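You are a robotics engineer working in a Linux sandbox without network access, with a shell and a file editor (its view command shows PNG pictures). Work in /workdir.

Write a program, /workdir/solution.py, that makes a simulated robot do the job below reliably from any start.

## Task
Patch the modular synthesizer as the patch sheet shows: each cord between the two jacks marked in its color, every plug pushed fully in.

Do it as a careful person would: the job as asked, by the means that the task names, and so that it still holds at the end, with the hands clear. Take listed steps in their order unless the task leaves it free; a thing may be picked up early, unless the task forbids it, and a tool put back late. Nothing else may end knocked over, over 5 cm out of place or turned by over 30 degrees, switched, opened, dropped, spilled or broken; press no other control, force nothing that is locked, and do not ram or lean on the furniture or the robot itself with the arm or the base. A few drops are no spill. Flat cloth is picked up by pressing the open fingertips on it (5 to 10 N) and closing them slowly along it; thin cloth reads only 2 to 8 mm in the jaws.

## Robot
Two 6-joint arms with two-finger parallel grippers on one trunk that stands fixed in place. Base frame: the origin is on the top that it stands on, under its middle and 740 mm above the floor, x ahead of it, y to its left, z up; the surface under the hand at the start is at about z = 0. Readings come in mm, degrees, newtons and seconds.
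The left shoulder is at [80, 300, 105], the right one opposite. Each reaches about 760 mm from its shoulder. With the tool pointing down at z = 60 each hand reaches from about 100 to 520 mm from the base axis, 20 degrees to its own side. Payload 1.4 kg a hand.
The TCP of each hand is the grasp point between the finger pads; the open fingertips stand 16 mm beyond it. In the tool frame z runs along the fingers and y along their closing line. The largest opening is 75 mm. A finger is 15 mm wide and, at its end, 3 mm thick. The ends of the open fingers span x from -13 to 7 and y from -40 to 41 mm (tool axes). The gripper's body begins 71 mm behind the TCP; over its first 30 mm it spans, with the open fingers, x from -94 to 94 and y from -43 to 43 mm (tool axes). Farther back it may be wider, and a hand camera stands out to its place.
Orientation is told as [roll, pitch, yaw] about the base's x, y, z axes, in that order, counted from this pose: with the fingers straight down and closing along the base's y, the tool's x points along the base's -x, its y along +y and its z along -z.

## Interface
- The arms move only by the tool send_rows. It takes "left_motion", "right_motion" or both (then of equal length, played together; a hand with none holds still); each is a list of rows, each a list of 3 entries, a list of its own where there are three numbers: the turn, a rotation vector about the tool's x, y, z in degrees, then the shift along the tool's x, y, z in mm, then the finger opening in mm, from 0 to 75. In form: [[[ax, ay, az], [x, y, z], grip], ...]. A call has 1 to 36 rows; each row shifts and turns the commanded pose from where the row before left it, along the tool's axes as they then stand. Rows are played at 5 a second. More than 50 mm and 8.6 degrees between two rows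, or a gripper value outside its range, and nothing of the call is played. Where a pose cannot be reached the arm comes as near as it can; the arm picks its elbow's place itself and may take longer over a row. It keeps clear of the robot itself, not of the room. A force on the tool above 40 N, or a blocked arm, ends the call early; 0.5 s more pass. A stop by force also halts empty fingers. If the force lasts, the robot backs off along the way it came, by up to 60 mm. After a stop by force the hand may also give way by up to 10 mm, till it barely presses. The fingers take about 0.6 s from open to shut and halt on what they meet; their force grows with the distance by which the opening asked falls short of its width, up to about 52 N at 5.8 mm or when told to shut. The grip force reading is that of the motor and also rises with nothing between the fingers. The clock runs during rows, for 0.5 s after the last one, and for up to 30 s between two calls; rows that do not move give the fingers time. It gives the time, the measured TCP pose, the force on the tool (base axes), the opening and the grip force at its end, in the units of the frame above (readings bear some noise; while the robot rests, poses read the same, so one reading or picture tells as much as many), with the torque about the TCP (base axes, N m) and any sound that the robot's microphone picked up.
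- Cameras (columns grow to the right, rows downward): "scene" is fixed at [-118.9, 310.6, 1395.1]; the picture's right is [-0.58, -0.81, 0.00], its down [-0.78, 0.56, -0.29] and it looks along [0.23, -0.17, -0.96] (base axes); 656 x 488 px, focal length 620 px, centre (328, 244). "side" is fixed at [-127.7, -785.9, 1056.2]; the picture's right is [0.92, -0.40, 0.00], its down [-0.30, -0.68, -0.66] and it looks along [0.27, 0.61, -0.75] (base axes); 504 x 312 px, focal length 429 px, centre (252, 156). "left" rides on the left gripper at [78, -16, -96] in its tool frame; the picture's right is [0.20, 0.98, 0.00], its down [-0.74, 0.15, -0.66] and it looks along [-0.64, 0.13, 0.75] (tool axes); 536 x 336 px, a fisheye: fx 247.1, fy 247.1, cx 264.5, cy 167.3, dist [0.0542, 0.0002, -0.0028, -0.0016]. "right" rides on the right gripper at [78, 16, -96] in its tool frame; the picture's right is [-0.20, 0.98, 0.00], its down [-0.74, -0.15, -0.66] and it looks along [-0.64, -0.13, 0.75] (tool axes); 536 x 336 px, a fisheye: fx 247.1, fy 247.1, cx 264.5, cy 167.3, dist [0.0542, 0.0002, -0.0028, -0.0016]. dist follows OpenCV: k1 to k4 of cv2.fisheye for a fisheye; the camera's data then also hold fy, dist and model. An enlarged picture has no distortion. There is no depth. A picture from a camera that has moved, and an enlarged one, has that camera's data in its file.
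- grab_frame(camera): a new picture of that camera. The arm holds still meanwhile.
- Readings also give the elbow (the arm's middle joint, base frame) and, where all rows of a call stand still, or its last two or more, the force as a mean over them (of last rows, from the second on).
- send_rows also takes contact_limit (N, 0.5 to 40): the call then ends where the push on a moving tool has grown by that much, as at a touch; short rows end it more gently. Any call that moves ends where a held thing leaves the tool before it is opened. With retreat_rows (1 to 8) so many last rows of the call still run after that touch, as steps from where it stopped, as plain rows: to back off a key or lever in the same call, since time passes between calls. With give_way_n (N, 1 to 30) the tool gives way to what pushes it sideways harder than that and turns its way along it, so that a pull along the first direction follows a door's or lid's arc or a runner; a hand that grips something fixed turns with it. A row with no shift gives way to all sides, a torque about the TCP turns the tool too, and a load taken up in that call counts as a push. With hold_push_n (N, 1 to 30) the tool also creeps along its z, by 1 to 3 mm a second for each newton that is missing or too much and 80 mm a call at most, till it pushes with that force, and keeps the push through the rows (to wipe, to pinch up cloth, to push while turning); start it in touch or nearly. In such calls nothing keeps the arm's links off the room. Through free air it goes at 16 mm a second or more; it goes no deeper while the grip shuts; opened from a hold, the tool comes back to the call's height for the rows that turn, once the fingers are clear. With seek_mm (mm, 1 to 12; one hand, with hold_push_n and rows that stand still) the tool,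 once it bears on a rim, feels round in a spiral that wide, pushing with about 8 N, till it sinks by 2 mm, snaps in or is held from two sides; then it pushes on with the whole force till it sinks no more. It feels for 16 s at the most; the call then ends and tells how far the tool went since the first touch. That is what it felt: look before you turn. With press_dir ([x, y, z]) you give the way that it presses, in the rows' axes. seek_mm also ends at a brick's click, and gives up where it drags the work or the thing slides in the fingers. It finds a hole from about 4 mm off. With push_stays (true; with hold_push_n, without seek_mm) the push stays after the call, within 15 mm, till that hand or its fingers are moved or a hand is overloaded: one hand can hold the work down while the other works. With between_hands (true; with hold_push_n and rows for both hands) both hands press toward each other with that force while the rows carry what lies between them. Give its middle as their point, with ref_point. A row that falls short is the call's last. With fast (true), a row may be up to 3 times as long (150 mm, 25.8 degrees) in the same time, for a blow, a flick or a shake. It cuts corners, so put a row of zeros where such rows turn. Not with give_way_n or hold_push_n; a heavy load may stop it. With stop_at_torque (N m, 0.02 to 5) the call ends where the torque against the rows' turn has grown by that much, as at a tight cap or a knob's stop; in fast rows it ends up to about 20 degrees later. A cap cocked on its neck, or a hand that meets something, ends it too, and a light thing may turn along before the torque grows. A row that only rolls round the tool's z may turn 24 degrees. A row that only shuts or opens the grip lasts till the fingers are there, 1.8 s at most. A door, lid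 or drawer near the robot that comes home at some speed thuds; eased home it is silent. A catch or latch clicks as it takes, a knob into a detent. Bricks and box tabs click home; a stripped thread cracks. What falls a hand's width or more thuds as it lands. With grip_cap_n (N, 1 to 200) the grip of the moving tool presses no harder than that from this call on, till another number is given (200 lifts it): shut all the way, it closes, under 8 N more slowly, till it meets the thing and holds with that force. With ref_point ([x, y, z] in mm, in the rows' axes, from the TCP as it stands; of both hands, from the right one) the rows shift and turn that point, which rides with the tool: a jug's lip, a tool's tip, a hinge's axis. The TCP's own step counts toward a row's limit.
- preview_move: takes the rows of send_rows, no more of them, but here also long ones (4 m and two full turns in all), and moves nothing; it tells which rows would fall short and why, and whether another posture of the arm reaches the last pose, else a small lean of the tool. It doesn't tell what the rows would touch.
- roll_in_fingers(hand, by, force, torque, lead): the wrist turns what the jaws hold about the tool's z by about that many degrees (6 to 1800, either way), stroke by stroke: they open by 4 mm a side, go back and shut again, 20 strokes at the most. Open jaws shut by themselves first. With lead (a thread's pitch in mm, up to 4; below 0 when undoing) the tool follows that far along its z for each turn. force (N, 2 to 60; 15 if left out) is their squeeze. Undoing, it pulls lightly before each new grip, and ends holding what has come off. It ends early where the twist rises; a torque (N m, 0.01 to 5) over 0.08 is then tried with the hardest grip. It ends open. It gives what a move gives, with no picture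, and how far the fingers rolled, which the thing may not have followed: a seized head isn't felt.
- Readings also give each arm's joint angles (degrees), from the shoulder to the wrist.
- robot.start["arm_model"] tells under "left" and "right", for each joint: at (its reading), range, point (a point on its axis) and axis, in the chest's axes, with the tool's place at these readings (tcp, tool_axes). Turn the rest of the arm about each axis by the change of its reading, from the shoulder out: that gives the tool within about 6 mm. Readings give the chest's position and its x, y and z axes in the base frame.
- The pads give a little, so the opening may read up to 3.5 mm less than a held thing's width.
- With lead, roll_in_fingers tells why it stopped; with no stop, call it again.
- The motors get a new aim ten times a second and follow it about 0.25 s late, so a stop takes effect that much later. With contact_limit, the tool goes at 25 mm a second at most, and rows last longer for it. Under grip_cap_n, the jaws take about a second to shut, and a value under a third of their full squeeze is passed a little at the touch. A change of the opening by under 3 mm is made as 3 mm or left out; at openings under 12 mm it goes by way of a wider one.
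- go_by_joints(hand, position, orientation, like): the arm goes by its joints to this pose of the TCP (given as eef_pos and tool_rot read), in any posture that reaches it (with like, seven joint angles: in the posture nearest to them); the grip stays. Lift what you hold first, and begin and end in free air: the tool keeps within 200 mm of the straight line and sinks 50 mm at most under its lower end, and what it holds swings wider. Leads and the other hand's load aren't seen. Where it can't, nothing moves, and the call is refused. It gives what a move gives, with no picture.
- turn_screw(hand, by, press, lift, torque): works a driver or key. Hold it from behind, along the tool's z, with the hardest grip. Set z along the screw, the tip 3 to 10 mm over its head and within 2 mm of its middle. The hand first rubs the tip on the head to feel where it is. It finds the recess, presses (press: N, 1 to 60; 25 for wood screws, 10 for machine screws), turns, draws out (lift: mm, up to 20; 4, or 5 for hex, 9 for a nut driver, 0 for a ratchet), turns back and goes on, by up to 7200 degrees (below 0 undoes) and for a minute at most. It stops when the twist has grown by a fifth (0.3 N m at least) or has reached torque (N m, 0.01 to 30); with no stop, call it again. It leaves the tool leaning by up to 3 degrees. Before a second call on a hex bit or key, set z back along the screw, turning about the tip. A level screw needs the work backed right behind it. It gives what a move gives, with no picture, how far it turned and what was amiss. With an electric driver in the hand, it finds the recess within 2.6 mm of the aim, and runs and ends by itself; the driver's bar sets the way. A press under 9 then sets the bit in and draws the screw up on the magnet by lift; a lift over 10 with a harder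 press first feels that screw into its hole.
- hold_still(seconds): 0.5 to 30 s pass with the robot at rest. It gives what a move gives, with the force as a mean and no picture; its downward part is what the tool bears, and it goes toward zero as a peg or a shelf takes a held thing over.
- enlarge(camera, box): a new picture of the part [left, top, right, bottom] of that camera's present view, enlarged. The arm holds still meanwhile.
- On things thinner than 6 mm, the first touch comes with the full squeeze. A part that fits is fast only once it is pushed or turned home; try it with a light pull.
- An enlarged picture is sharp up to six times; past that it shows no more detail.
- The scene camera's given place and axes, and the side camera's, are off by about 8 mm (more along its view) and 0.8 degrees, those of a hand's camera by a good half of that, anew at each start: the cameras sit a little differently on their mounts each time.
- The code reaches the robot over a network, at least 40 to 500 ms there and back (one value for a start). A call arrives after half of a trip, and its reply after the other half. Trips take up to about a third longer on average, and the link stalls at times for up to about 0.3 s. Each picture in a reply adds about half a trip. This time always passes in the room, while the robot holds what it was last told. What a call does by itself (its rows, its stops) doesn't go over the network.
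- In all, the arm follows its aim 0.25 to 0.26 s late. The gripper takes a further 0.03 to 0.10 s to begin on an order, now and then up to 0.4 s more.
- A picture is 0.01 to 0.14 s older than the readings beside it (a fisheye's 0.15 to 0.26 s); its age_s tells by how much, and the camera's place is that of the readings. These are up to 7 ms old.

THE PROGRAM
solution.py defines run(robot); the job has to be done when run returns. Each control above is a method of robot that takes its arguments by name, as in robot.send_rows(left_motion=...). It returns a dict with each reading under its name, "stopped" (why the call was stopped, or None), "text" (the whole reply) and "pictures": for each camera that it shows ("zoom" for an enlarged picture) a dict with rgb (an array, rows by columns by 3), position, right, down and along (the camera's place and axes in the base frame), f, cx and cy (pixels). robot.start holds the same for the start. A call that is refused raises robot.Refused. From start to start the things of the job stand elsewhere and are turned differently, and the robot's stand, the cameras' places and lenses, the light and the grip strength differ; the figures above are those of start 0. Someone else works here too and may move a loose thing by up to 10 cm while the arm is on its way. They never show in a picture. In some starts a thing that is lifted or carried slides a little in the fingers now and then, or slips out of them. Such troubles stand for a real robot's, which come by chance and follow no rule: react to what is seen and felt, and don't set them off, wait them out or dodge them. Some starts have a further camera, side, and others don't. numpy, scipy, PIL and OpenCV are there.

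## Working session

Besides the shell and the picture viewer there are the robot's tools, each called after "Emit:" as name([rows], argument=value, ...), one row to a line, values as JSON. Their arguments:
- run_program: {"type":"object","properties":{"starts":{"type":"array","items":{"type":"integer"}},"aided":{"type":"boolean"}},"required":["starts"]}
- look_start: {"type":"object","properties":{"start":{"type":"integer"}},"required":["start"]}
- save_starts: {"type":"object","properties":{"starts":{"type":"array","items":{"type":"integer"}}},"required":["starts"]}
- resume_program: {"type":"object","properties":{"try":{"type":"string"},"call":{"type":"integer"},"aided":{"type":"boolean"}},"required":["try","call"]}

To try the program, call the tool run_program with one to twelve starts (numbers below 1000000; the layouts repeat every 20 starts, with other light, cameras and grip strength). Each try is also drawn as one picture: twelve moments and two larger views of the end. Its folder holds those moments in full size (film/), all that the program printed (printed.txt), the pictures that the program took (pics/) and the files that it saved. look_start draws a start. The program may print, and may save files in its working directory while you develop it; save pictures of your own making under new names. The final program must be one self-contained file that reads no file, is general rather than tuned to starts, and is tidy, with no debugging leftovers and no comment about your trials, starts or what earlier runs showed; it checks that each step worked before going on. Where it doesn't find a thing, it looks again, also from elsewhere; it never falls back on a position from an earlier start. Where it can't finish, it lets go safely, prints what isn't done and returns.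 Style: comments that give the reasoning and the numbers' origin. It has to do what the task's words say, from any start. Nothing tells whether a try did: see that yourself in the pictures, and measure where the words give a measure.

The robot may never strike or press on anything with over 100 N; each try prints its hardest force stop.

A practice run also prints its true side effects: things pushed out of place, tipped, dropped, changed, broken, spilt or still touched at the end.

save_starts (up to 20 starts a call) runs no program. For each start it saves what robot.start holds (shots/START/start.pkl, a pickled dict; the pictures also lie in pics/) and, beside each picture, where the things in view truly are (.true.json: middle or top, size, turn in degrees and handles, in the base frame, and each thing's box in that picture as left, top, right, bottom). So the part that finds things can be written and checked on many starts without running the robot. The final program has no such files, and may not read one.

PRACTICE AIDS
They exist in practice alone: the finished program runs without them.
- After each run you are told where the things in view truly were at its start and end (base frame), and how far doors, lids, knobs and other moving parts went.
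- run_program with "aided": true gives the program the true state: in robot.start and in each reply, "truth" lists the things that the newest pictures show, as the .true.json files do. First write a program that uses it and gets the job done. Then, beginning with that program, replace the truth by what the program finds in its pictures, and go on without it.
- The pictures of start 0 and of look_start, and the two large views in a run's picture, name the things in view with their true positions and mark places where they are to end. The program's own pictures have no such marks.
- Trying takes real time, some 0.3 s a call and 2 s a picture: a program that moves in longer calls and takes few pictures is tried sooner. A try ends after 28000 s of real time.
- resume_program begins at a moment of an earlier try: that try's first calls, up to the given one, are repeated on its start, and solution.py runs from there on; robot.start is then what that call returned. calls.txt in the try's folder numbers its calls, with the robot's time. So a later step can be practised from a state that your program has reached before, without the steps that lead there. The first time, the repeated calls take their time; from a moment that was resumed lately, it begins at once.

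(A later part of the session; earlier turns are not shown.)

```bash
cd /workdir; cat m/f_plan.py
```

```text
# --------------------------------------------------------------------------------- the planning

PINCH = np.array([-3.0, 0, 9])  # where in the tool the pads hold a barrel that lies on the mat
UPRIGHT = 67.0  # the angle from the tool's x to a plug that has been swung upright
SWING_LEAN = 90 - UPRIGHT  # so the tool leans this much while it holds a plug vertical
PARKED = np.array([-105.0, 10, 80, 75, 90, 0])  # outward, out of the fixed camera's way
SLACK = 280.0  # of a cord's 370 mm, what is left to span when it has risen over the case
HELD_LEVEL, HELD_UPRIGHT = (Plug('', PINCH, heading(0, angle)) for angle in (10, UPRIGHT))
FINGER_SHAPE = [  # z in the tool, the two edges' x, thickness
    (16, -6, 5, 3), (4, -17, 7, 5), (-10, -30, 9, 7), (-28, -50, 10, 13), (-46, -94, 10, 19)]


def tool_axes(azimuth, lean, roll=0.0):
    """The tool with its x (camera side) toward the azimuth, the fingers leaning that way."""
    x, z = heading(azimuth, lean), heading(azimuth, lean - 90)
    return turn(roll * heading(azimuth)) @ np.stack([x, np.cross(z, x), z], 1)


def angle_in_fingers(held):
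    return np.degrees(np.arctan2(held.way[2], held.way[0]))


def gripper_points(hand, opening):
    """Points all over the fingers, the gripper's body and the camera, in the tool's frame."""
    fingers = [[x, side * (opening / 2 + thick), z] for z, back, front, thick in FINGER_SHAPE
               for x in np.linspace(back, front, 4) for side in (-1, 1)]
    body = list(itertools.product((-96, -43, 10), (-43, 43), (-65, -100)))
    camera = hand.mount_p + [13, 0, -15] + 12 * np.array(list(itertools.product((-1, 1), repeat=3)))
    return np.vstack([fingers, body, camera])


def shortfall(value, wanted):
    return max(wanted - value, 0.0)


def cord_needed(plug, point):
    """To span from a plug to a point, as seen from above."""
    return norm((plug.at(PLUG_END) - point)[:2])


@dataclass
class Choice:
    """One way to do a step: the poses that have to be reached, the first being the working one."""
    cost: float
    poses: list
    opening: float = 2 * BARREL_RADIUS
    aside: np.ndarray = None  # how far the hand stands off the plug's middle to clear a wall
    push_at: np.ndarray = None  # a point of the tool that pushes down in the second pose


def cost_of(choice):
    return np.inf if choice is None else choice.cost


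class Planner:
    """Chooses how a hand takes, swings, inserts or lays down a plug among the things there are."""

    def __init__(self, panel, hands, sheet):
        self.panel, self.hands, self.sheet = panel, hands, sheet
        self.standing = {}  # jack: the plug in it, home or not
        self.loose, self.views = [], []

    def lying(self, colour):
        return [plug for plug in self.loose if plug.colour == colour]

    def floor_under(self, points):
        on = self.panel.local(points)
        on_mat = to_box(on[..., :2], [MAT_FRONT, -MAT_HALF_WIDTH], [MAT_BACK, MAT_HALF_WIDTH]) < 0
        return MAT_TOP * on_mat

    def clearance(self, points, but=None):
        """The least distance of points from the synthesizer, the sheet and the standing plugs."""
        gaps = [self.panel.distance(points)]
        gaps += [to_segment(points, *plug.at([0, PLUG_END])) - BARREL_RADIUS
                 for jack, plug in self.standing.items() if jack != but]
        along, up = unit(self.sheet[0] - self.sheet[7]), unit(self.sheet[8] - self.sheet[0])
        on_sheet = (points - self.sheet[:8].mean(0)) @ np.array([along, up, np.cross(along, up)]).T
        gaps.append(to_box(on_sheet, [-220, -130, -5], [220, 210, 5]))
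        return np.min(gaps)

    def own_clearance(self, hand, q, opening):
        """The gripper's distance from its own upper arm, the arms' feet and the mast."""
        p, R, joints, _ = hand.chain.forward(q)
        points = p + gripper_points(hand, opening) @ R.T
        gaps = [to_segment(points, joints[1], joints[2]) - 35,
                to_segment(points, 0 * UP, 900 * UP) - 40]
        for foot in (other.chain.points[0] * [1, 1, 0] for other in self.hands):
            gaps.append(to_segment(points, foot, foot + 105 * UP) - 50)
        return np.min(gaps)

    def cheapest(self, hand, choices):
        """The best choice within reach.

        It costs to be near a joint's end or the robot itself, or stretched out, where the arm's
        errors are least known.
        """
        best = None
        for choice in sorted(choices, key=lambda c: c.cost):
            if best and choice.cost >= best.cost:
                break
            try:
                joints = [hand.joints_for(*pose, 3) for pose in choice.poses]
            except Unreachable:
                continue
            choice.cost += shortfall(min(map(hand.room, joints)), 10)
            choice.cost += 0.3 * shortfall(joints[0][2], 60)
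            if choice.push_at is not None:  # the command for a push lies far beyond the pose
                joints.append(hand.pushing(joints[1], choice.push_at, -28 * UP))
            gaps = [self.own_clearance(hand, q, choice.opening) for q in joints]
            choice.cost += 0.5 * shortfall(min(gaps), 45)
            if min(gaps) > 5 and choice.cost < cost_of(best):
                # The elbow is folded 3 degrees more, as friction's lead may do.
                tightest = joints[np.argmin(gaps)] + [0, 0, 3, 0, 0, 0]
                if min(gaps) > 55 or not hand.meets_itself(tightest):
                    best = choice
        return best

    def _grip_at(self, hand, plug, R, opening, others):
        """The choice of having the pads on this plug's barrel; None if they hit something.

        Beside a wall the hand stands off the middle, so that one finger slides down the wall and
        wedges the plug away from it.
        """
        p = plug.middle - R @ PINCH
        points = p + gripper_points(hand, opening) @ R.T
        on_panel = self.panel.beside(plug.middle) < 0
        floor = PANEL_TOP + 1 if on_panel else self.floor_under(plug.middle)
        lift = max(floor - points[:8, 2].min(), 0)
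        if lift > 5 or points[32:, 2].min() + lift < floor + 10:
            return None
        p, points = p + lift * UP, points + lift * UP
        away = unit(R[:, 1] * [1, 1, 0])
        away *= np.sign(np.diff(self.panel.distance(plug.middle + np.outer([-1, 1], away))))
        for aside in (0,) if on_panel else (0, 3, 6, 9):
            gap = self.clearance(points[points[:, 2] > floor + 6 * on_panel - 1] + aside * away)
            if gap > (0 if on_panel or aside == 9 else 2):
                break
        else:
            return None
        nudge = min([to_segment(points, *other.at([0, PLUG_END])).min() for other in others
                     if norm(other.middle - plug.middle) > 10], default=99) - BARREL_RADIUS
        cost = (shortfall(gap, 8) + 2 * aside + shortfall(nudge, 5) + max(lift - 1, 0)
                + (30 - opening) / 2)
        p = p + aside * away
        return Choice(cost, [(p, R), (p + 25 * UP, R)], opening, aside * away)

    def grasp(self, hand, plug, backward=False):
        """How to take a plug: camera side toward its tip, or toward its cord if backward."""
        steep = abs(plug.way[2]) > 0.9  # then it can be taken from any side
        azimuths = range(0, 360, 20) if steep else [azimuth_of(plug.way) + 180 * backward]
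        liked = -SWING_LEAN if steep else 0 if backward else 12
        choices = []
        for azimuth, lean, roll, opening in itertools.product(
                azimuths, (12, 6, 0, -8, -16, -25), (0,) if steep else (0, -8, 8, -18, 18, -30, 30),
                (30, 22)):
            R = tool_axes(azimuth, lean, roll)
            R = turn(np.degrees(np.cross(R[:, 1], -plug.way * (R[:, 1] @ plug.way)))) @ R
            choice = self._grip_at(hand, plug, R, opening, self.loose)
            if choice:
                choice.cost += 0.3 * abs(lean - liked) + 0.2 * abs(roll)
                choices.append(choice)
        return self.cheapest(hand, choices)

    def swing(self, hand, held, other_end):
        """Where to swing a plug upright: both ends of the arc, and a pose to see it against the mat.

        The tip goes down behind the back wall and stays there while the hand comes up over it.
        """
        reach, choices = norm((held.at(0) - PINCH)[::2]), []
        for y, slant, dip in itertools.product(range(-170, 171, 20), (0, -12, 12, -24, 24),
                                               (35, 25, 15)):
            azimuth = azimuth_of(-self.panel.R[:, 0]) + slant
            first = tool_axes(azimuth, min(angle_in_fingers(held) - dip, -SWING_LEAN))
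            last = tool_axes(azimuth, -SWING_LEAN)
            edge = self.panel.world([BACK_WALL + SHAFT_RADIUS, y, 0])
            start, end = edge - 22 * UP - first @ held.at(0), edge + (reach - 16) * UP - last @ PINCH
            points = start + gripper_points(hand, 14) @ first.T
            # Cords arch about 50 mm over their plugs, and the camera should stay out of them.
            arches = [norm(points[-8:].mean(0) - self.panel.world(JACKS[jack] + [25, 0, 70]))
                      for jack in self.standing]
            cost = (0.15 * abs(slant) + 0.1 * shortfall(min(arches, default=99), 90)
                    + 0.15 * shortfall(190, norm((edge - other_end)[:2])) + 0.5 * (35 - dip))
            if self.clearance(points) > 5:
                choices.append(Choice(cost, [(start, first), (end, last),
                                             (end - 12 * heading(azimuth) + 40 * UP, last)]))
        return self.cheapest(hand, choices)

    def insertion(self, hand, held, jack, opening=26):
        """How to hold a plug vertical over a jack: poses with the tip at its mouth, in and over."""
        hole, choices = self.panel.world(JACKS[jack]), []
        for slant in range(-90, 91, 10):
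            R = tool_axes(azimuth_of(-self.panel.R[:, 0]) + slant, angle_in_fingers(held) - 90)
            R = turn(np.degrees(np.cross(R @ held.way, -UP))) @ R
            poses = [(hole + height * UP - R @ held.at(0), R) for height in (0, -COLLAR, 18)]
            gap = self.clearance(poses[1][0] + gripper_points(hand, opening) @ R.T, jack)
            if gap > 1:
                choices.append(Choice(0.08 * abs(slant) + shortfall(gap, 8), poses,
                                      push_at=held.at(0)))
        return self.cheapest(hand, choices)

    def laying(self, hand, held, spot):
        """How to lay a held plug down as the spot shows, as nearly level as the tool allows."""
        angle = angle_in_fingers(held)
        backward = abs(angle) > 90
        lean = np.clip(wrapped(angle + 180 * backward), -25, 20)
        choices = []
        for ease, roll in itertools.product((0, 10), (0, -8, 8, -18, 18)):
            R = tool_axes(azimuth_of(spot.way) + 180 * backward, lean - ease, roll)
            droop = max(-(R @ held.way)[2] * MIDDLE + SHAFT_RADIUS - BARREL_RADIUS, 0)
            place = Plug(spot.colour, spot.middle + droop * UP, spot.way)
            choice = self._grip_at(hand, place, R, 26, [])
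            if choice:
                choice.cost += 0.2 * abs(roll) + 0.3 * ease
                choices.append(choice)
        return self.cheapest(hand, choices)

    def spots(self, plug, ends):
        """(cost, plug) for free places on the mat whence the cord reaches these points."""
        places = [(x, side * y) for x in (10, 60, 110, 160) for y in range(240, 420, 20)
                  for side in (-1, 1)] + [(x, y) for x in (190, 205) for y in range(-240, 241, 30)]
        others = [other for other in self.loose if norm(other.middle - plug.middle) > 1]
        cords = [np.max([tint_of(view, c) for c in COLOURS if c != plug.colour], 0)
                 for view in self.views]
        found = []
        for (x, y), slant in itertools.product(places, range(-120, 121, 20)):
            spot = Plug(plug.colour, self.panel.world([x, y, MAT_TOP + BARREL_RADIUS - PANEL_TOP]),
                        self.panel.R @ heading(180 + slant))
            line = spot.at(np.arange(0, PLUG_END + 25, 3))
            gap = min([to_segment(line, *other.at([0, PLUG_END])).min() for other in others],
                      default=99)
            if gap < 27 or self.panel.beside(line).min() < 10 or \
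                    self.panel.local(line[:25])[:, 0].max() > MAT_BACK - 22:
                continue
            covered = max(((view.sample(image, line[None]) > 0.15) & view.sees(line)).sum()
                          for view, image in zip(self.views, cords))
            # A twist in its cord rolls a plug sideways by up to 25 mm.
            rolled = line[:25] + np.multiply.outer([-25, 25], np.cross(UP, spot.way))[:, None]
            spans = np.array([cord_needed(spot, end) for end in ends])
            found.append((0.05 * spans[0] + 0.5 * shortfall(SLACK - 20, spans[0])
                          + 0.2 * np.maximum(spans[1:] - SLACK, 0).sum() + 0.03 * abs(slant)
                          + 4 * covered + shortfall(self.panel.beside(rolled).min(), 28), spot))
        return sorted(found, key=lambda pair: pair[0])

    def lookout(self, hand, point):
        """How to hold the camera so that it sees a point, clear of the fingers and the case."""
        choices = []
        for slant, lean in itertools.product(range(-90, 91, 30), (10, 0, -15, -30)):
            R = self.panel.R @ tool_axes(180 + slant, lean)
            eye = point - 270 * R @ heading(180, 70)  # the point is seen just ahead of the fingers
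            hidden = shortfall(self.panel.distance(np.linspace(point, eye, 40)).min(), 7)
            p = eye - R @ hand.mount_p
            if self.clearance(p + gripper_points(hand, 30) @ R.T) > 60:
                choices.append(Choice(3 * hidden + 0.03 * abs(slant) + 0.1 * abs(lean), [(p, R)]))
        return self.cheapest(hand, choices)
```

```bash
cd /workdir; head -c 29000 m/g_job.py
```

```text
# -------------------------------------------------------------------------------------- the job

LIGHT_GRIP, FULL_GRIP = 6, 200  # a plug turns between the pads under the light one
FREE_HEIGHT = 190.0  # empty fingertips pass over the cords' arches
CARRY_HEIGHT = 120.0  # a carried plug passes over the standing ones, and hardly pulls on its cord
SIDEWAYS = np.array([0, 1.0, 0])  # in the tool, the line along which the fingers close
FINE = (3, 1.5, 0.8, 0.4, 0.25)  # edge widths for fitting a plug in a hand's enlarged picture
# Where a hand looks for a plug that the fixed camera can't see: along the walls, on top, outside.
LOOKOUTS = [(x, side * y, z) for side in (-1, 1) for x, y, z in (
    (0, 200, -45), (110, 200, -45), (148, 90, -45), (-40, 90, -45), (50, 90, 8), (10, 350, -45),
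    (170, 320, -45))]


class Missed(Trouble):
    """The plug is still in the fingers, but not where it was thought to be."""


class Job:
    def __init__(self, robot):
        self.robot = robot
        self.hands = [Hand(robot, side) for side in ('left', 'right')]
        self.scene = View(robot.start['pictures']['scene'])
        self.panel = self.plan = None
        self.patch = {}  # colour: its two jacks
        self.seated = set()  # jacks
        self.held = None  # the plug in the fingers, in the tool's frame
        self.failures = dict.fromkeys(COLOURS, 0)  # since each cord's last progress
        self.last_seen = {}  # colour: where its loose end was left

    # ---- getting about

    def lifted(self, hand, p, R, height):
        """Joints for this pose raised to a height, the fingers tipped outward if need be."""
        p = p + shortfall(p[2], height) * UP
        across = unit(np.cross(p - hand.chain.points[0], UP))
        for tip in range(0, 70, 6):
            try:
                return hand.joints_for(p, turn(tip * across) @ R, 3)
            except Unreachable:
                pass
        raise Unreachable('no way up')

    def travel_height(self, R):
        if self.held is None:
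            return FREE_HEIGHT + 16
        return CARRY_HEIGHT + max(-(R @ self.held.at(0))[2], 16)

    def rise(self, hand):
        p, R = hand.pose()
        if p[2] < self.travel_height(R) - 5:
            top = self.lifted(hand, p, R, self.travel_height(R))
            hand.follow(self.straight(hand, hand.q, top), free=False)

    @staticmethod
    def straight(hand, start, end):
        try:
            return hand.line_path(start, hand.pose(end))
        except Unreachable:
            return list(np.linspace(start, end, 7)[1:])

    def travel(self, hand, p, R, **options):
        """Straight up, across above everything, and straight down to a pose."""
        for other in self.hands:
            if other is not hand:
                self.park(other)
        goal = hand.joints_for(p, R)
        self.rise(hand)
        hand.swing(self.lifted(hand, p, R, self.travel_height(R)), rest=1, **options)
        hand.follow(self.straight(hand, hand.q, goal))

    def park(self, hand):
        if np.abs(hand.q - PARKED).max() > 5:
            self.rise(hand)
            hand.swing(np.r_[hand.q[0], PARKED[1:5], hand.q[5] / 2], PARKED)
            hand.anchor()

    # ---- looking

    def scene_at(self, point, radius):
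        box = self.scene.box_round(point, radius, False)
        view = View(self.robot.enlarge(camera='scene', box=box)['pictures']['zoom'])
        return view.moved(self.panel.camera_error) if self.panel else view

    def find_panel(self):
        for radius in (130, 160, 200):
            self.scene = View(self.robot.grab_frame(camera='scene')['pictures']['scene'])
            origin, yaw = rough_panel(self.scene)
            views = [self.scene_at(origin + turn(yaw * UP) @ [50, y, 0], radius) for y in (95, -95)]
            try:
                return Panel(views, origin, yaw)
            except Trouble:
                continue
        raise Trouble('the synthesizer was not found')

    def calibrate(self, hand):
        """Look at the panel from unlike postures until the arm's errors are known."""
        foot = hand.chain.points[0]
        nearest = np.clip(self.panel.local(foot)[1], -70, 70)
        for x, y, twist, lean in ((70, 0, 0, 12), (60, 50, -35, 20), (70, -50, 35, 20),
                                  (60, 0, 0, 40), (90, 30, -60, 10), (50, -30, 20, 30),
                                  (40, 60, 20, 35), (40, -60, -20, 35), (20, 0, -20, 45)):
            p = self.panel.world([x, nearest + y, 90])
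            azimuth = 180 + 0.7 * azimuth_of(p - foot) + twist
            choice = self.plan.cheapest(hand, [Choice(more, [(p, tool_axes(azimuth, -lean - more))])
                                               for more in (0, 10, 20, 30)])
            if choice and len(hand.sightings) < 6:
                q = hand.joints_for(*choice.poses[0])
                if hand.sightings:
                    hand.swing(q)
                else:
                    self.travel(hand, *choice.poses[0], opening=30)
                hand.take_bearings(self.panel)
        if len(hand.sightings) < 3:
            raise Trouble(f'the {hand.side} camera did not find the panel')

    def sheet_views(self):
        """Views of the sheet: the fixed camera's, then a hand's from several places."""
        middle = self.panel.world([370, 0, 60])
        yield self.scene_at(middle, 260)
        hand = min(self.hands, key=lambda h: norm(h.chain.points[0] - middle))
        for x, y, z, lean in ((110, 0, 170, 60), (60, 80, 200, 65), (60, -80, 200, 65),
                              (0, 0, 160, 70)):
            try:
                self.travel(hand, self.panel.world([x, y, z]), self.panel.R @ tool_axes(180, -lean))
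            except Unreachable:
                continue
            yield hand.look_at(middle, 280)

    def hole(self, jack):
        return self.panel.world(JACKS[jack])

    def plug_in(self, jack, colour, depth=COLLAR):
        return Plug(colour, self.hole(jack) + (MIDDLE - depth) * UP, -UP)

    def open_jacks(self, colour):
        return [jack for jack in self.patch[colour] if jack not in self.seated]

    def jacks_holding(self, colour):
        return [jack for jack, plug in self.plan.standing.items() if plug.colour == colour]

    def gather(self, views, colour):
        """The best sightings of a colour's loose plugs, one for each that is left."""
        plugs, standing = [], [self.plan.standing[jack] for jack in self.jacks_holding(colour)]
        for view in views if len(standing) < 2 else ():
            if (colour, 'plugs') not in view.maps:
                view.maps[colour, 'plugs'] = lying_plugs(view, colour, self.panel)
            # A standing plug is a coloured spot too.
            plugs += [plug for plug in view.maps[colour, 'plugs'] if all(
                norm(view.pixel(plug.middle) - view.pixel(other.middle))
                > 20 * view.f / norm(plug.middle - view.p) for other in standing)]
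        kept = []
        for plug in sorted(plugs, key=lambda plug: -plug.score):
            if all(norm(plug.middle - other.middle) > 12 for other in kept):
                kept.append(plug)
        return kept[:2 - len(standing)]

    def survey(self):
        """Find the loose plugs with the fixed camera."""
        for hand in self.hands:
            self.park(hand)
        self.plan.views = [self.scene_at(self.panel.world([80, y, -45]), 240)
                           for y in (390, 130, -130, -390)]
        self.plan.loose = [plug for colour in self.patch
                           for plug in self.gather(self.plan.views, colour)]

    def search(self, colour):
        """Find a colour's loose plugs with the hands' cameras, which see behind the case too."""
        near, views, plugs = self.last_seen.get(colour, self.panel.o), [], []
        for point in sorted(self.panel.world(LOOKOUTS), key=lambda point: norm(point - near)):
            ways = [(choice.cost + 0.01 * norm(point - hand.chain.points[0]), hand, choice)
                    for hand in self.hands for choice in [self.plan.lookout(hand, point)] if choice]
            if not ways:
                continue
            _, hand, choice = min(ways, key=lambda way: way[0])
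            self.travel(hand, *choice.poses[0])
            views.append(hand.look_at(point, 100))
            plugs = self.gather(views, colour)
            if len(plugs) + len(self.jacks_holding(colour)) == 2:
                break
        if plugs:
            self.plan.loose = [plug for plug in self.plan.loose if plug.colour != colour] + plugs

    def fit_held(self, views):
        """The plug in the fingers, wherever it has turned to, from views in the tool's frame."""
        fits = [fit_plug(views, Plug(self.held.colour, self.held.middle, turn(angle * SIDEWAYS)
                                     @ self.held.way), SIDEWAYS, [5, 1.2, 3, 2, 10], FINE)
                for angle in (-20, 0, 22, 45)]
        return max(fits, key=lambda plug: plug.score)

    def measure_held(self, hand, views):
        plug = self.fit_held(views)
        if not 10 < hand.width < 17 or not any(is_seen(view, plug) for view in views):
            raise Trouble(f'the {plug.colour} plug is not in the fingers as it should be')
        self.held = plug

    def look_at_held(self, hand):
        p, R = hand.pose()
        view = hand.look_at(p + R @ self.held.at(34), 42)
        return view.placed((view.p - p) @ R, R.T @ view.R)

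    # ---- handling a plug

    def pick(self, hand, plug, backward=False):
        """Take a loose plug by its barrel with the light grip, and lift it a little."""
        def planned():
            choice = self.plan.grasp(hand, plug, backward)
            if choice is None:
                raise Trouble(f'the {plug.colour} plug cannot be taken where it lies')
            return choice

        # Two views from either side tell whether it lies flat or leans on something.
        choice, side, views = planned(), unit(np.cross(UP, plug.way)), []
        p, R = choice.poses[0]
        height = max(p[2] + 50, PANEL_TOP + 35)
        for shift in (25, -25):
            q = self.lifted(hand, p + shift * side + 2 * choice.aside, R, height)
            if views:
                hand.swing(q)
            else:
                self.travel(hand, *hand.pose(q), opening=choice.opening)
            views.append(hand.look_at(plug.at(40), 62))
        plug = fit_plug(views, plug, side, [6, 6, 8, 10, 15], (4, 2.5, 1.5, 0.8))
        if not any(is_seen(view, plug) for view in views):
            raise Trouble(f'the {plug.colour} plug is no longer where it was')
        choice = planned()
        p, R = choice.poses[0]
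        away = unit(choice.aside)
        hand.line((p + 6 * away + shortfall(p[2], height - 25) * UP, R),
                  (p + 6 * away + 22 * UP, R), opening=choice.opening)
        view = hand.look_at(plug.at(38), 48)
        seen = fit_plug([view], plug, side, [3, 3, 1.5, 3, 3], FINE[:4])
        if not is_seen(view, seen):
            raise Trouble(f'the {plug.colour} plug is no longer where it was')
        p = p + (seen.middle - plug.middle) * [1, 1, 0.5]
        hand.settle(p + 2 * away + 12 * UP, R, 1.2)
        if norm(choice.aside) > 4:  # let the wall guide the finger down behind the plug
            p = p - 4 * away - 2 * UP
            hand.line((p + 14 * UP, R), step=4, free=False)
        for again in (True, False):
            hand.line((p - 1.5 * UP, R), step=7, free=False)
            if hand.pose()[0][2] > p[2] + 2:
                hand.bear_on(p, R)
            hand.command(opening=0, rest=7, grip_cap_n=LIGHT_GRIP)
            self.held = Plug(plug.colour, PINCH, unit(seen.way @ R * [1, 0, 1]))
            hand.line((p + 12 * away + 25 * UP, R), free=False)
            self.measure_held(hand, [self.look_at_held(hand)])
            off = (self.held.middle - PINCH) * [1, 0, 1]
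            if not again or off[2] < 4 and abs(off[0]) < 5:
                break
            # Held by the very fingertips, a plug would turn out of them when it is pushed.
            p = p + 12 * away
            hand.line((p, R), step=7, free=False)
            hand.command(opening=24, rest=3)
            self.held, p, away = None, p + R @ off, 0 * away
        hand.command(rest=3, grip_cap_n=FULL_GRIP)

    def take_standing(self, hand, jack):
        """Grip a plug that stands in a jack as if it had been swung upright."""
        plug = self.plan.standing[jack]
        choice = self.plan.insertion(hand, HELD_UPRIGHT, jack, 30)
        if choice is None:
            raise Trouble(f'{jack_name(jack)} is out of reach')
        R = choice.poses[0][1]
        p, ahead = plug.middle - R @ PINCH, unit(R[:, 0] * [1, 1, 0])
        # Coming down in front of the plug, the fingers brush its cord back and don't pinch it.
        self.travel(hand, p + 14 * ahead + 40 * UP, R, opening=30)
        hand.take_bearings(self.panel)
        hand.line((p + 14 * ahead + 6 * UP, R), step=12)
        hand.settle(p, R, 1.0)
        hand.command(opening=0, rest=6, grip_cap_n=FULL_GRIP)
        if not 10 < hand.width < 15:
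            if hand.width < 10:
                del self.plan.standing[jack]
                self.seated.discard(jack)
            raise Trouble(f'the {plug.colour} plug in {jack_name(jack)} was not gripped')
        self.held = plug.seen_from(*hand.pose())

    def pull_out(self, hand, jack):
        p, R = hand.pose()
        depth = PANEL_TOP - (p + R @ self.held.at(0))[2]
        hand.line((p + (depth + 12) * UP, R), step=7, free=False)
        if hand.pose()[0][2] < p[2] + depth:
            raise Trouble(f'the plug did not come out of {jack_name(jack)}')
        self.plan.standing.pop(jack, None)
        self.seated.discard(jack)

    def swing_upright(self, hand, other_end):
        """Turn the plug between the pads against the back wall, grip it hard and measure it."""
        choice = self.plan.swing(hand, self.held, other_end)
        if choice is None:
            raise Trouble('the back wall is out of reach')
        (start, first), (end, last), _ = choice.poses
        toward, reach = unit(last[:, 0] * [1, 1, 0]), norm(self.held.at(0) - PINCH)
        self.travel(hand, start - 12 * toward, first)
        hand.settle(start - 5 * toward, first, 1.5)
        hand.command(rest=3, grip_cap_n=LIGHT_GRIP)
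        # The soft wrist trails by a centimetre or more. Rising as planned would lift the tip over
        # the wall's edge, so each step's height follows from how far the hand has truly come.
        start, end = start + first @ PINCH, end + last @ PINCH
        full = max((end - start) @ toward, 1)
        for _ in range(14):
            p, R = hand.pose()
            left = (end - p - R @ PINCH) @ toward
            if left < -1.5:
                break
            left = np.clip(left - 9, -4, full)
            drop, whole = reach - np.sqrt(np.maximum(reach ** 2 - np.array([left, full]) ** 2, 0))
            R = turn(max(left, 0) / full * turn_vector(first @ last.T)) @ last
            hand.bear_on(end - left * toward + drop / whole * (start - end)[2] * UP - R @ PINCH, R)
        hand.command(rest=3, grip_cap_n=FULL_GRIP)
        self.held = Plug(self.held.colour, PINCH + [-1, 0, 2], HELD_UPRIGHT.way)
        p, views = end - last @ PINCH - 12 * toward, []
        hand.line((p, last), free=False)
        for height in (20, 38):
            hand.line((p + height * UP, last))
            views.append(self.look_at_held(hand))
        self.measure_held(hand, views)

    def enter(self, hand, jack):
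        """Set the upright plug into a jack, as far as it goes without force."""
        choice = self.plan.insertion(hand, self.held, jack)
        if choice is None:
            raise Trouble(f'{jack_name(jack)} is out of reach')
        p, R = choice.poses[0]
        self.travel(hand, p + 16 * UP, R)
        hand.take_bearings(self.panel)
        # Cords and reflections spoil the fit here, so only a clearly better one shows a slip.
        view = self.look_at_held(hand)
        known, best = fit_plug([view], self.held, SIDEWAYS, [.5] * 5, FINE[3:]), self.fit_held([view])
        if best.score > known.score + 0.04 and norm(best.at(0) - self.held.at(0)) > 3:
            self.held = best
            raise Missed('the plug has slid in the fingers')
        ahead, aside = unit(R[:, 0] * [1, 1, 0]), R[:, 1]
        # The camera judges least well how far the tip is from it, so try that way first.
        for shift in (0, 2.5 * ahead, -2.5 * ahead, 2.5 * aside, -2.5 * aside, 5 * ahead,
                      -5 * ahead):
            hand.settle(p + shift + 4 * UP, R)
            hand.line((p + shift - 15 * UP, R), step=5, free=False)
            if hand.pose()[0][2] < p[2] - 7:
                self.push(hand, 3, 6)
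                return
            hand.line((p + shift + 6 * UP, R), free=False)
        raise Missed(f'the plug did not enter {jack_name(jack)}')

    def push(self, hand, *forces):
        """Push the held plug straight down; True if it was heard to snap in.

        A command that merely lies below the plug would bend the soft wrist and jam the shaft,
        so each joint is given the very torque of a vertical push.
        """
        return 'snap' in hand.command([hand.pushing(hand.q, self.held.at(0), -force * UP)
                                       for force in forces])

    def leave_in(self, hand, jack):
        """Let go of the plug in a jack. If the jack is its own, push it home first and check it."""
        colour = self.held.colour
        own = jack in self.patch[colour]
        snapped = own and (self.push(hand, 9, 13, 17, 21, 24, 27) or self.push(hand, 27, 29, 31, 33))
        self.push(hand, 24 if snapped else 6)
        hand.command(np.linspace(hand.aim_q, hand.q, 4)[1:])
        depth = PANEL_TOP - self.held.carried_by(*hand.pose()).at(0)[2]
        if depth < 10 and not snapped:
            self.pull_out(hand, jack)
            raise Missed(f'the plug did not go into {jack_name(jack)}')
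        self.plan.standing[jack] = self.plug_in(jack, colour, COLLAR if snapped else depth)
        self.let_go(hand, 26, 40)
        if own:
            hand.take_bearings(self.panel)
            home = self.plug_in(jack, colour)
            proud = drawn_back(hand.look_at(home.middle, 40), home)
            if not (snapped if proud is None else proud < (3 if snapped else 1.5)):
                raise Trouble(f'the {colour} plug is not home in {jack_name(jack)}')
            self.seated.add(jack)

    def let_go(self, hand, opening, up):
        hand.command(opening=opening, rest=4, grip_cap_n=FULL_GRIP)
        self.held = None
        p, R = hand.pose()
        hand.follow(self.straight(hand, hand.q, self.lifted(hand, p, R, p[2] + up)),
                    free=False)

    def lay_down(self, hand, spot):
        choice = self.plan.laying(hand, self.held, spot)
        if choice is None:
            raise Trouble('no place to lay the plug')
        p, R = choice.poses[0]
        self.travel(hand, p + 20 * UP, R)
        hand.settle(p + 10 * UP, R, 2)
        hand.line((p, R), step=5, free=False)
        self.let_go(hand, 26, 30)

    # ---- deciding

    def destination(self, hand, colour, own, other_end):
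        """(cost, jack): a plug's own jack if the hand and the cord reach it, else one to rest in.

        A plug that rests loosely in a spare jack drags nothing, and either hand can take it on.
        """
        taken = sum(self.patch.values(), [])
        ways = []
        for jack in set(range(len(JACKS))) - set(self.plan.standing):
            stretch = shortfall(SLACK, cord_needed(other_end, self.hole(jack)))
            if jack == own:
                ways.append((3 * stretch, jack))
            elif jack not in self.patch[colour]:
                ways.append((50 + 3 * stretch + 8 * (jack in taken)
                             + 0.05 * norm(JACKS[jack] - JACKS[own]), jack))
        best = np.inf, None
        for cost, jack in sorted(ways):
            if cost < best[0]:
                cost += cost_of(self.plan.insertion(hand, HELD_UPRIGHT, jack))
                best = min(best, (cost, jack), key=lambda way: way[0])
        return best

    def carry_to(self, hand, jack, other_end, measured):
        """Take the held plug to a jack; it is swung upright first unless it is known to be."""
        for _ in range(4):
            if not measured or angle_in_fingers(self.held) < 57:
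                self.swing_upright(hand, other_end)
            measured = True
            if angle_in_fingers(self.held) >= 57:
                try:
                    self.enter(hand, jack)
                    return self.leave_in(hand, jack)
                except Missed:
                    measured = False
        raise Trouble(f'the {self.held.colour} plug would not go into {jack_name(jack)}')

    def bring(self, plug, own, other_end):
        """Lay a plug that is turned the wrong way, or too far off, where it can be taken on."""
        grasps = [(choice.cost + 20 * backward, hand, backward) for hand in self.hands
                  for backward in (False, True)
                  for choice in [self.plan.grasp(hand, plug, backward)] if choice]
        best = np.inf, None, None, None
        for cost, spot in self.plan.spots(plug, [other_end.at(PLUG_END)])[:200]:
            if not grasps or cost + min(g[0] for g in grasps) >= best[0]:
                break
            ways = []
            for effort, hand, backward in grasps:
                held = Plug(plug.colour, PINCH, heading(180 * backward, 0 if backward else 8))
                ways.append((effort + cost_of(self.plan.laying(hand, held, spot)), hand, backward))
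            effort, hand, backward = min(ways, key=lambda way: way[0])
            if cost + effort < best[0]:
                cost += effort + min(cost_of(self.plan.grasp(h, spot)) for h in self.hands)
                best = min(best, (cost, spot, hand, backward), key=lambda way: way[0])
        _, spot, hand, backward = best
        if spot is not None:
            self.pick(hand, plug, backward)
            self.last_seen[plug.colour] = spot.middle
            self.lay_down(hand, spot)
        return spot is not None

    def own_jacks(self, colour, ends):
        """For each end of a cord its jack. Ends that passed each other would twist it to a loop."""
        jacks = sorted(self.patch[colour], key=lambda jack: JACKS[jack, 1])
        for k, jack in enumerate(jacks):
            for n, end in enumerate(ends):
                if self.plan.standing.get(jack) is end:
                    return jacks if k == n else jacks[::-1]
        first, second = (self.panel.local(end.middle)[1] for end in ends)
        return jacks if first < second else jacks[::-1]

    def advance(self, colour):
        """Do the next thing that this cord needs."""
        standing = self.jacks_holding(colour)
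        for jack in set(standing) & set(self.open_jacks(colour)):
            hand = min(self.hands, key=lambda h: cost_of(self.plan.insertion(h, HELD_UPRIGHT, jack)))
            self.take_standing(hand, jack)
            return self.leave_in(hand, jack)
        if len(self.plan.lying(colour)) + len(standing) < 2:
            self.search(colour)
        loose = sorted(self.plan.lying(colour), key=lambda plug: self.panel.distance(plug.middle))
        ends = loose + [self.plan.standing[jack] for jack in standing]
        if len(ends) < 2:
            raise Trouble(f'a {colour} plug was not found')
        ways = []
        for k, (plug, own) in enumerate(zip(ends, self.own_jacks(colour, ends))):
            other = ends[1 - k]
            source = None if k < len(loose) else standing[k - len(loose)]
            if source is not None and (loose or source == own):
                continue
            for hand in self.hands:
                if source is None:
                    cost = cost_of(self.plan.grasp(hand, plug)) + 60 * k
                    if cost < np.inf:
                        cost += cost_of(self.plan.swing(hand, HELD_LEVEL, other.at(PLUG_END)))
                else:  # the end that is ahead goes on first
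                    cost = cost_of(self.plan.insertion(hand, HELD_UPRIGHT, source, 30)) \
                        - 0.1 * cord_needed(other, self.hole(own))
                if cost < np.inf:
                    more, jack = self.destination(hand, colour, own, other)
                    ways.append((cost + more, hand, plug, source, jack, other))
        cost, hand, plug, source, jack, other = min(ways, key=lambda way: way[0],
                                                    default=[np.inf] * 6)
        if cost == np.inf:
            if any(self.bring(plug, None, ends[1 - k]) for k, plug in enumerate(loose)):
                return
            raise Trouble(f'the {colour} plug cannot be reached')
        self.last_seen[colour] = (other if len(loose) == 2 else plug).middle
        if source is None:
            self.pick(hand, plug)
        else:
            self.take_standing(hand, source)
            self.pull_out(hand, source)
        self.carry_to(hand, jack, other.at(PLUG_END), source is not None)

    def recover(self):
        """After trouble: lay down what is still held, and get the fingers open and clear."""
        for hand in self.hands:
            if self.held is not None and hand.opening == 0 and hand.width > 5:
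                ends = [self.hole(jack) for jack in self.jacks_holding(self.held.colour)] \
                    + [self.last_seen.get(self.held.colour, hand.p)]
                for _, spot in self.plan.spots(self.held, ends[:1]):
                    if self.plan.laying(hand, self.held, spot):
                        self.lay_down(hand, spot)
                        break
            if hand.opening == 0:
                self.let_go(hand, 26, 25)
        self.held = None

    def next_colour(self):
        """A cord that is half done; else the one nearest, so that none is drawn over another.

        A cord that keeps failing waits until the others are done; None if nothing is left.
        """
        def rank(colour):
            nearness = [self.panel.distance(plug.middle) for plug in self.plan.lying(colour)]
            return (self.failures[colour] // 3, -len(self.jacks_holding(colour)),
                    min(nearness, default=999))
        left = [c for c in self.patch if self.open_jacks(c) and self.failures[c] < 4]
        return min(left, key=rank, default=None)

    def prepare(self):
        for hand in self.hands:
            hand.swing(hand.q + [0, 0, -12, -8, 0, 0], PARKED)
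        self.panel = self.find_panel()
        self.plan = Planner(self.panel, self.hands, self.panel.world(SHEET_DOTS + [350, 0, -61]))
        for hand in self.hands:
            self.calibrate(hand)
        for hand in self.hands:
            self.park(hand)
        reading = next(filter(None, (read_sheet(v, self.panel) for v in self.sheet_views())), None)
        if reading is None:
            raise Trouble('the patch sheet could not be read')
        self.patch, self.plan.sheet = reading

    def work(self):
        self.prepare()
        for _ in range(45):
            self.survey()
            colour = self.next_colour()
            if colour is None:
                break
            try:
                self.advance(colour)
                self.failures[colour] = 0
            except Trouble as trouble:
                print(f'Trying again: {trouble}.')
                self.failures[colour] += 1
                self.recover()


def run(robot):
    Job(robot).work()
```

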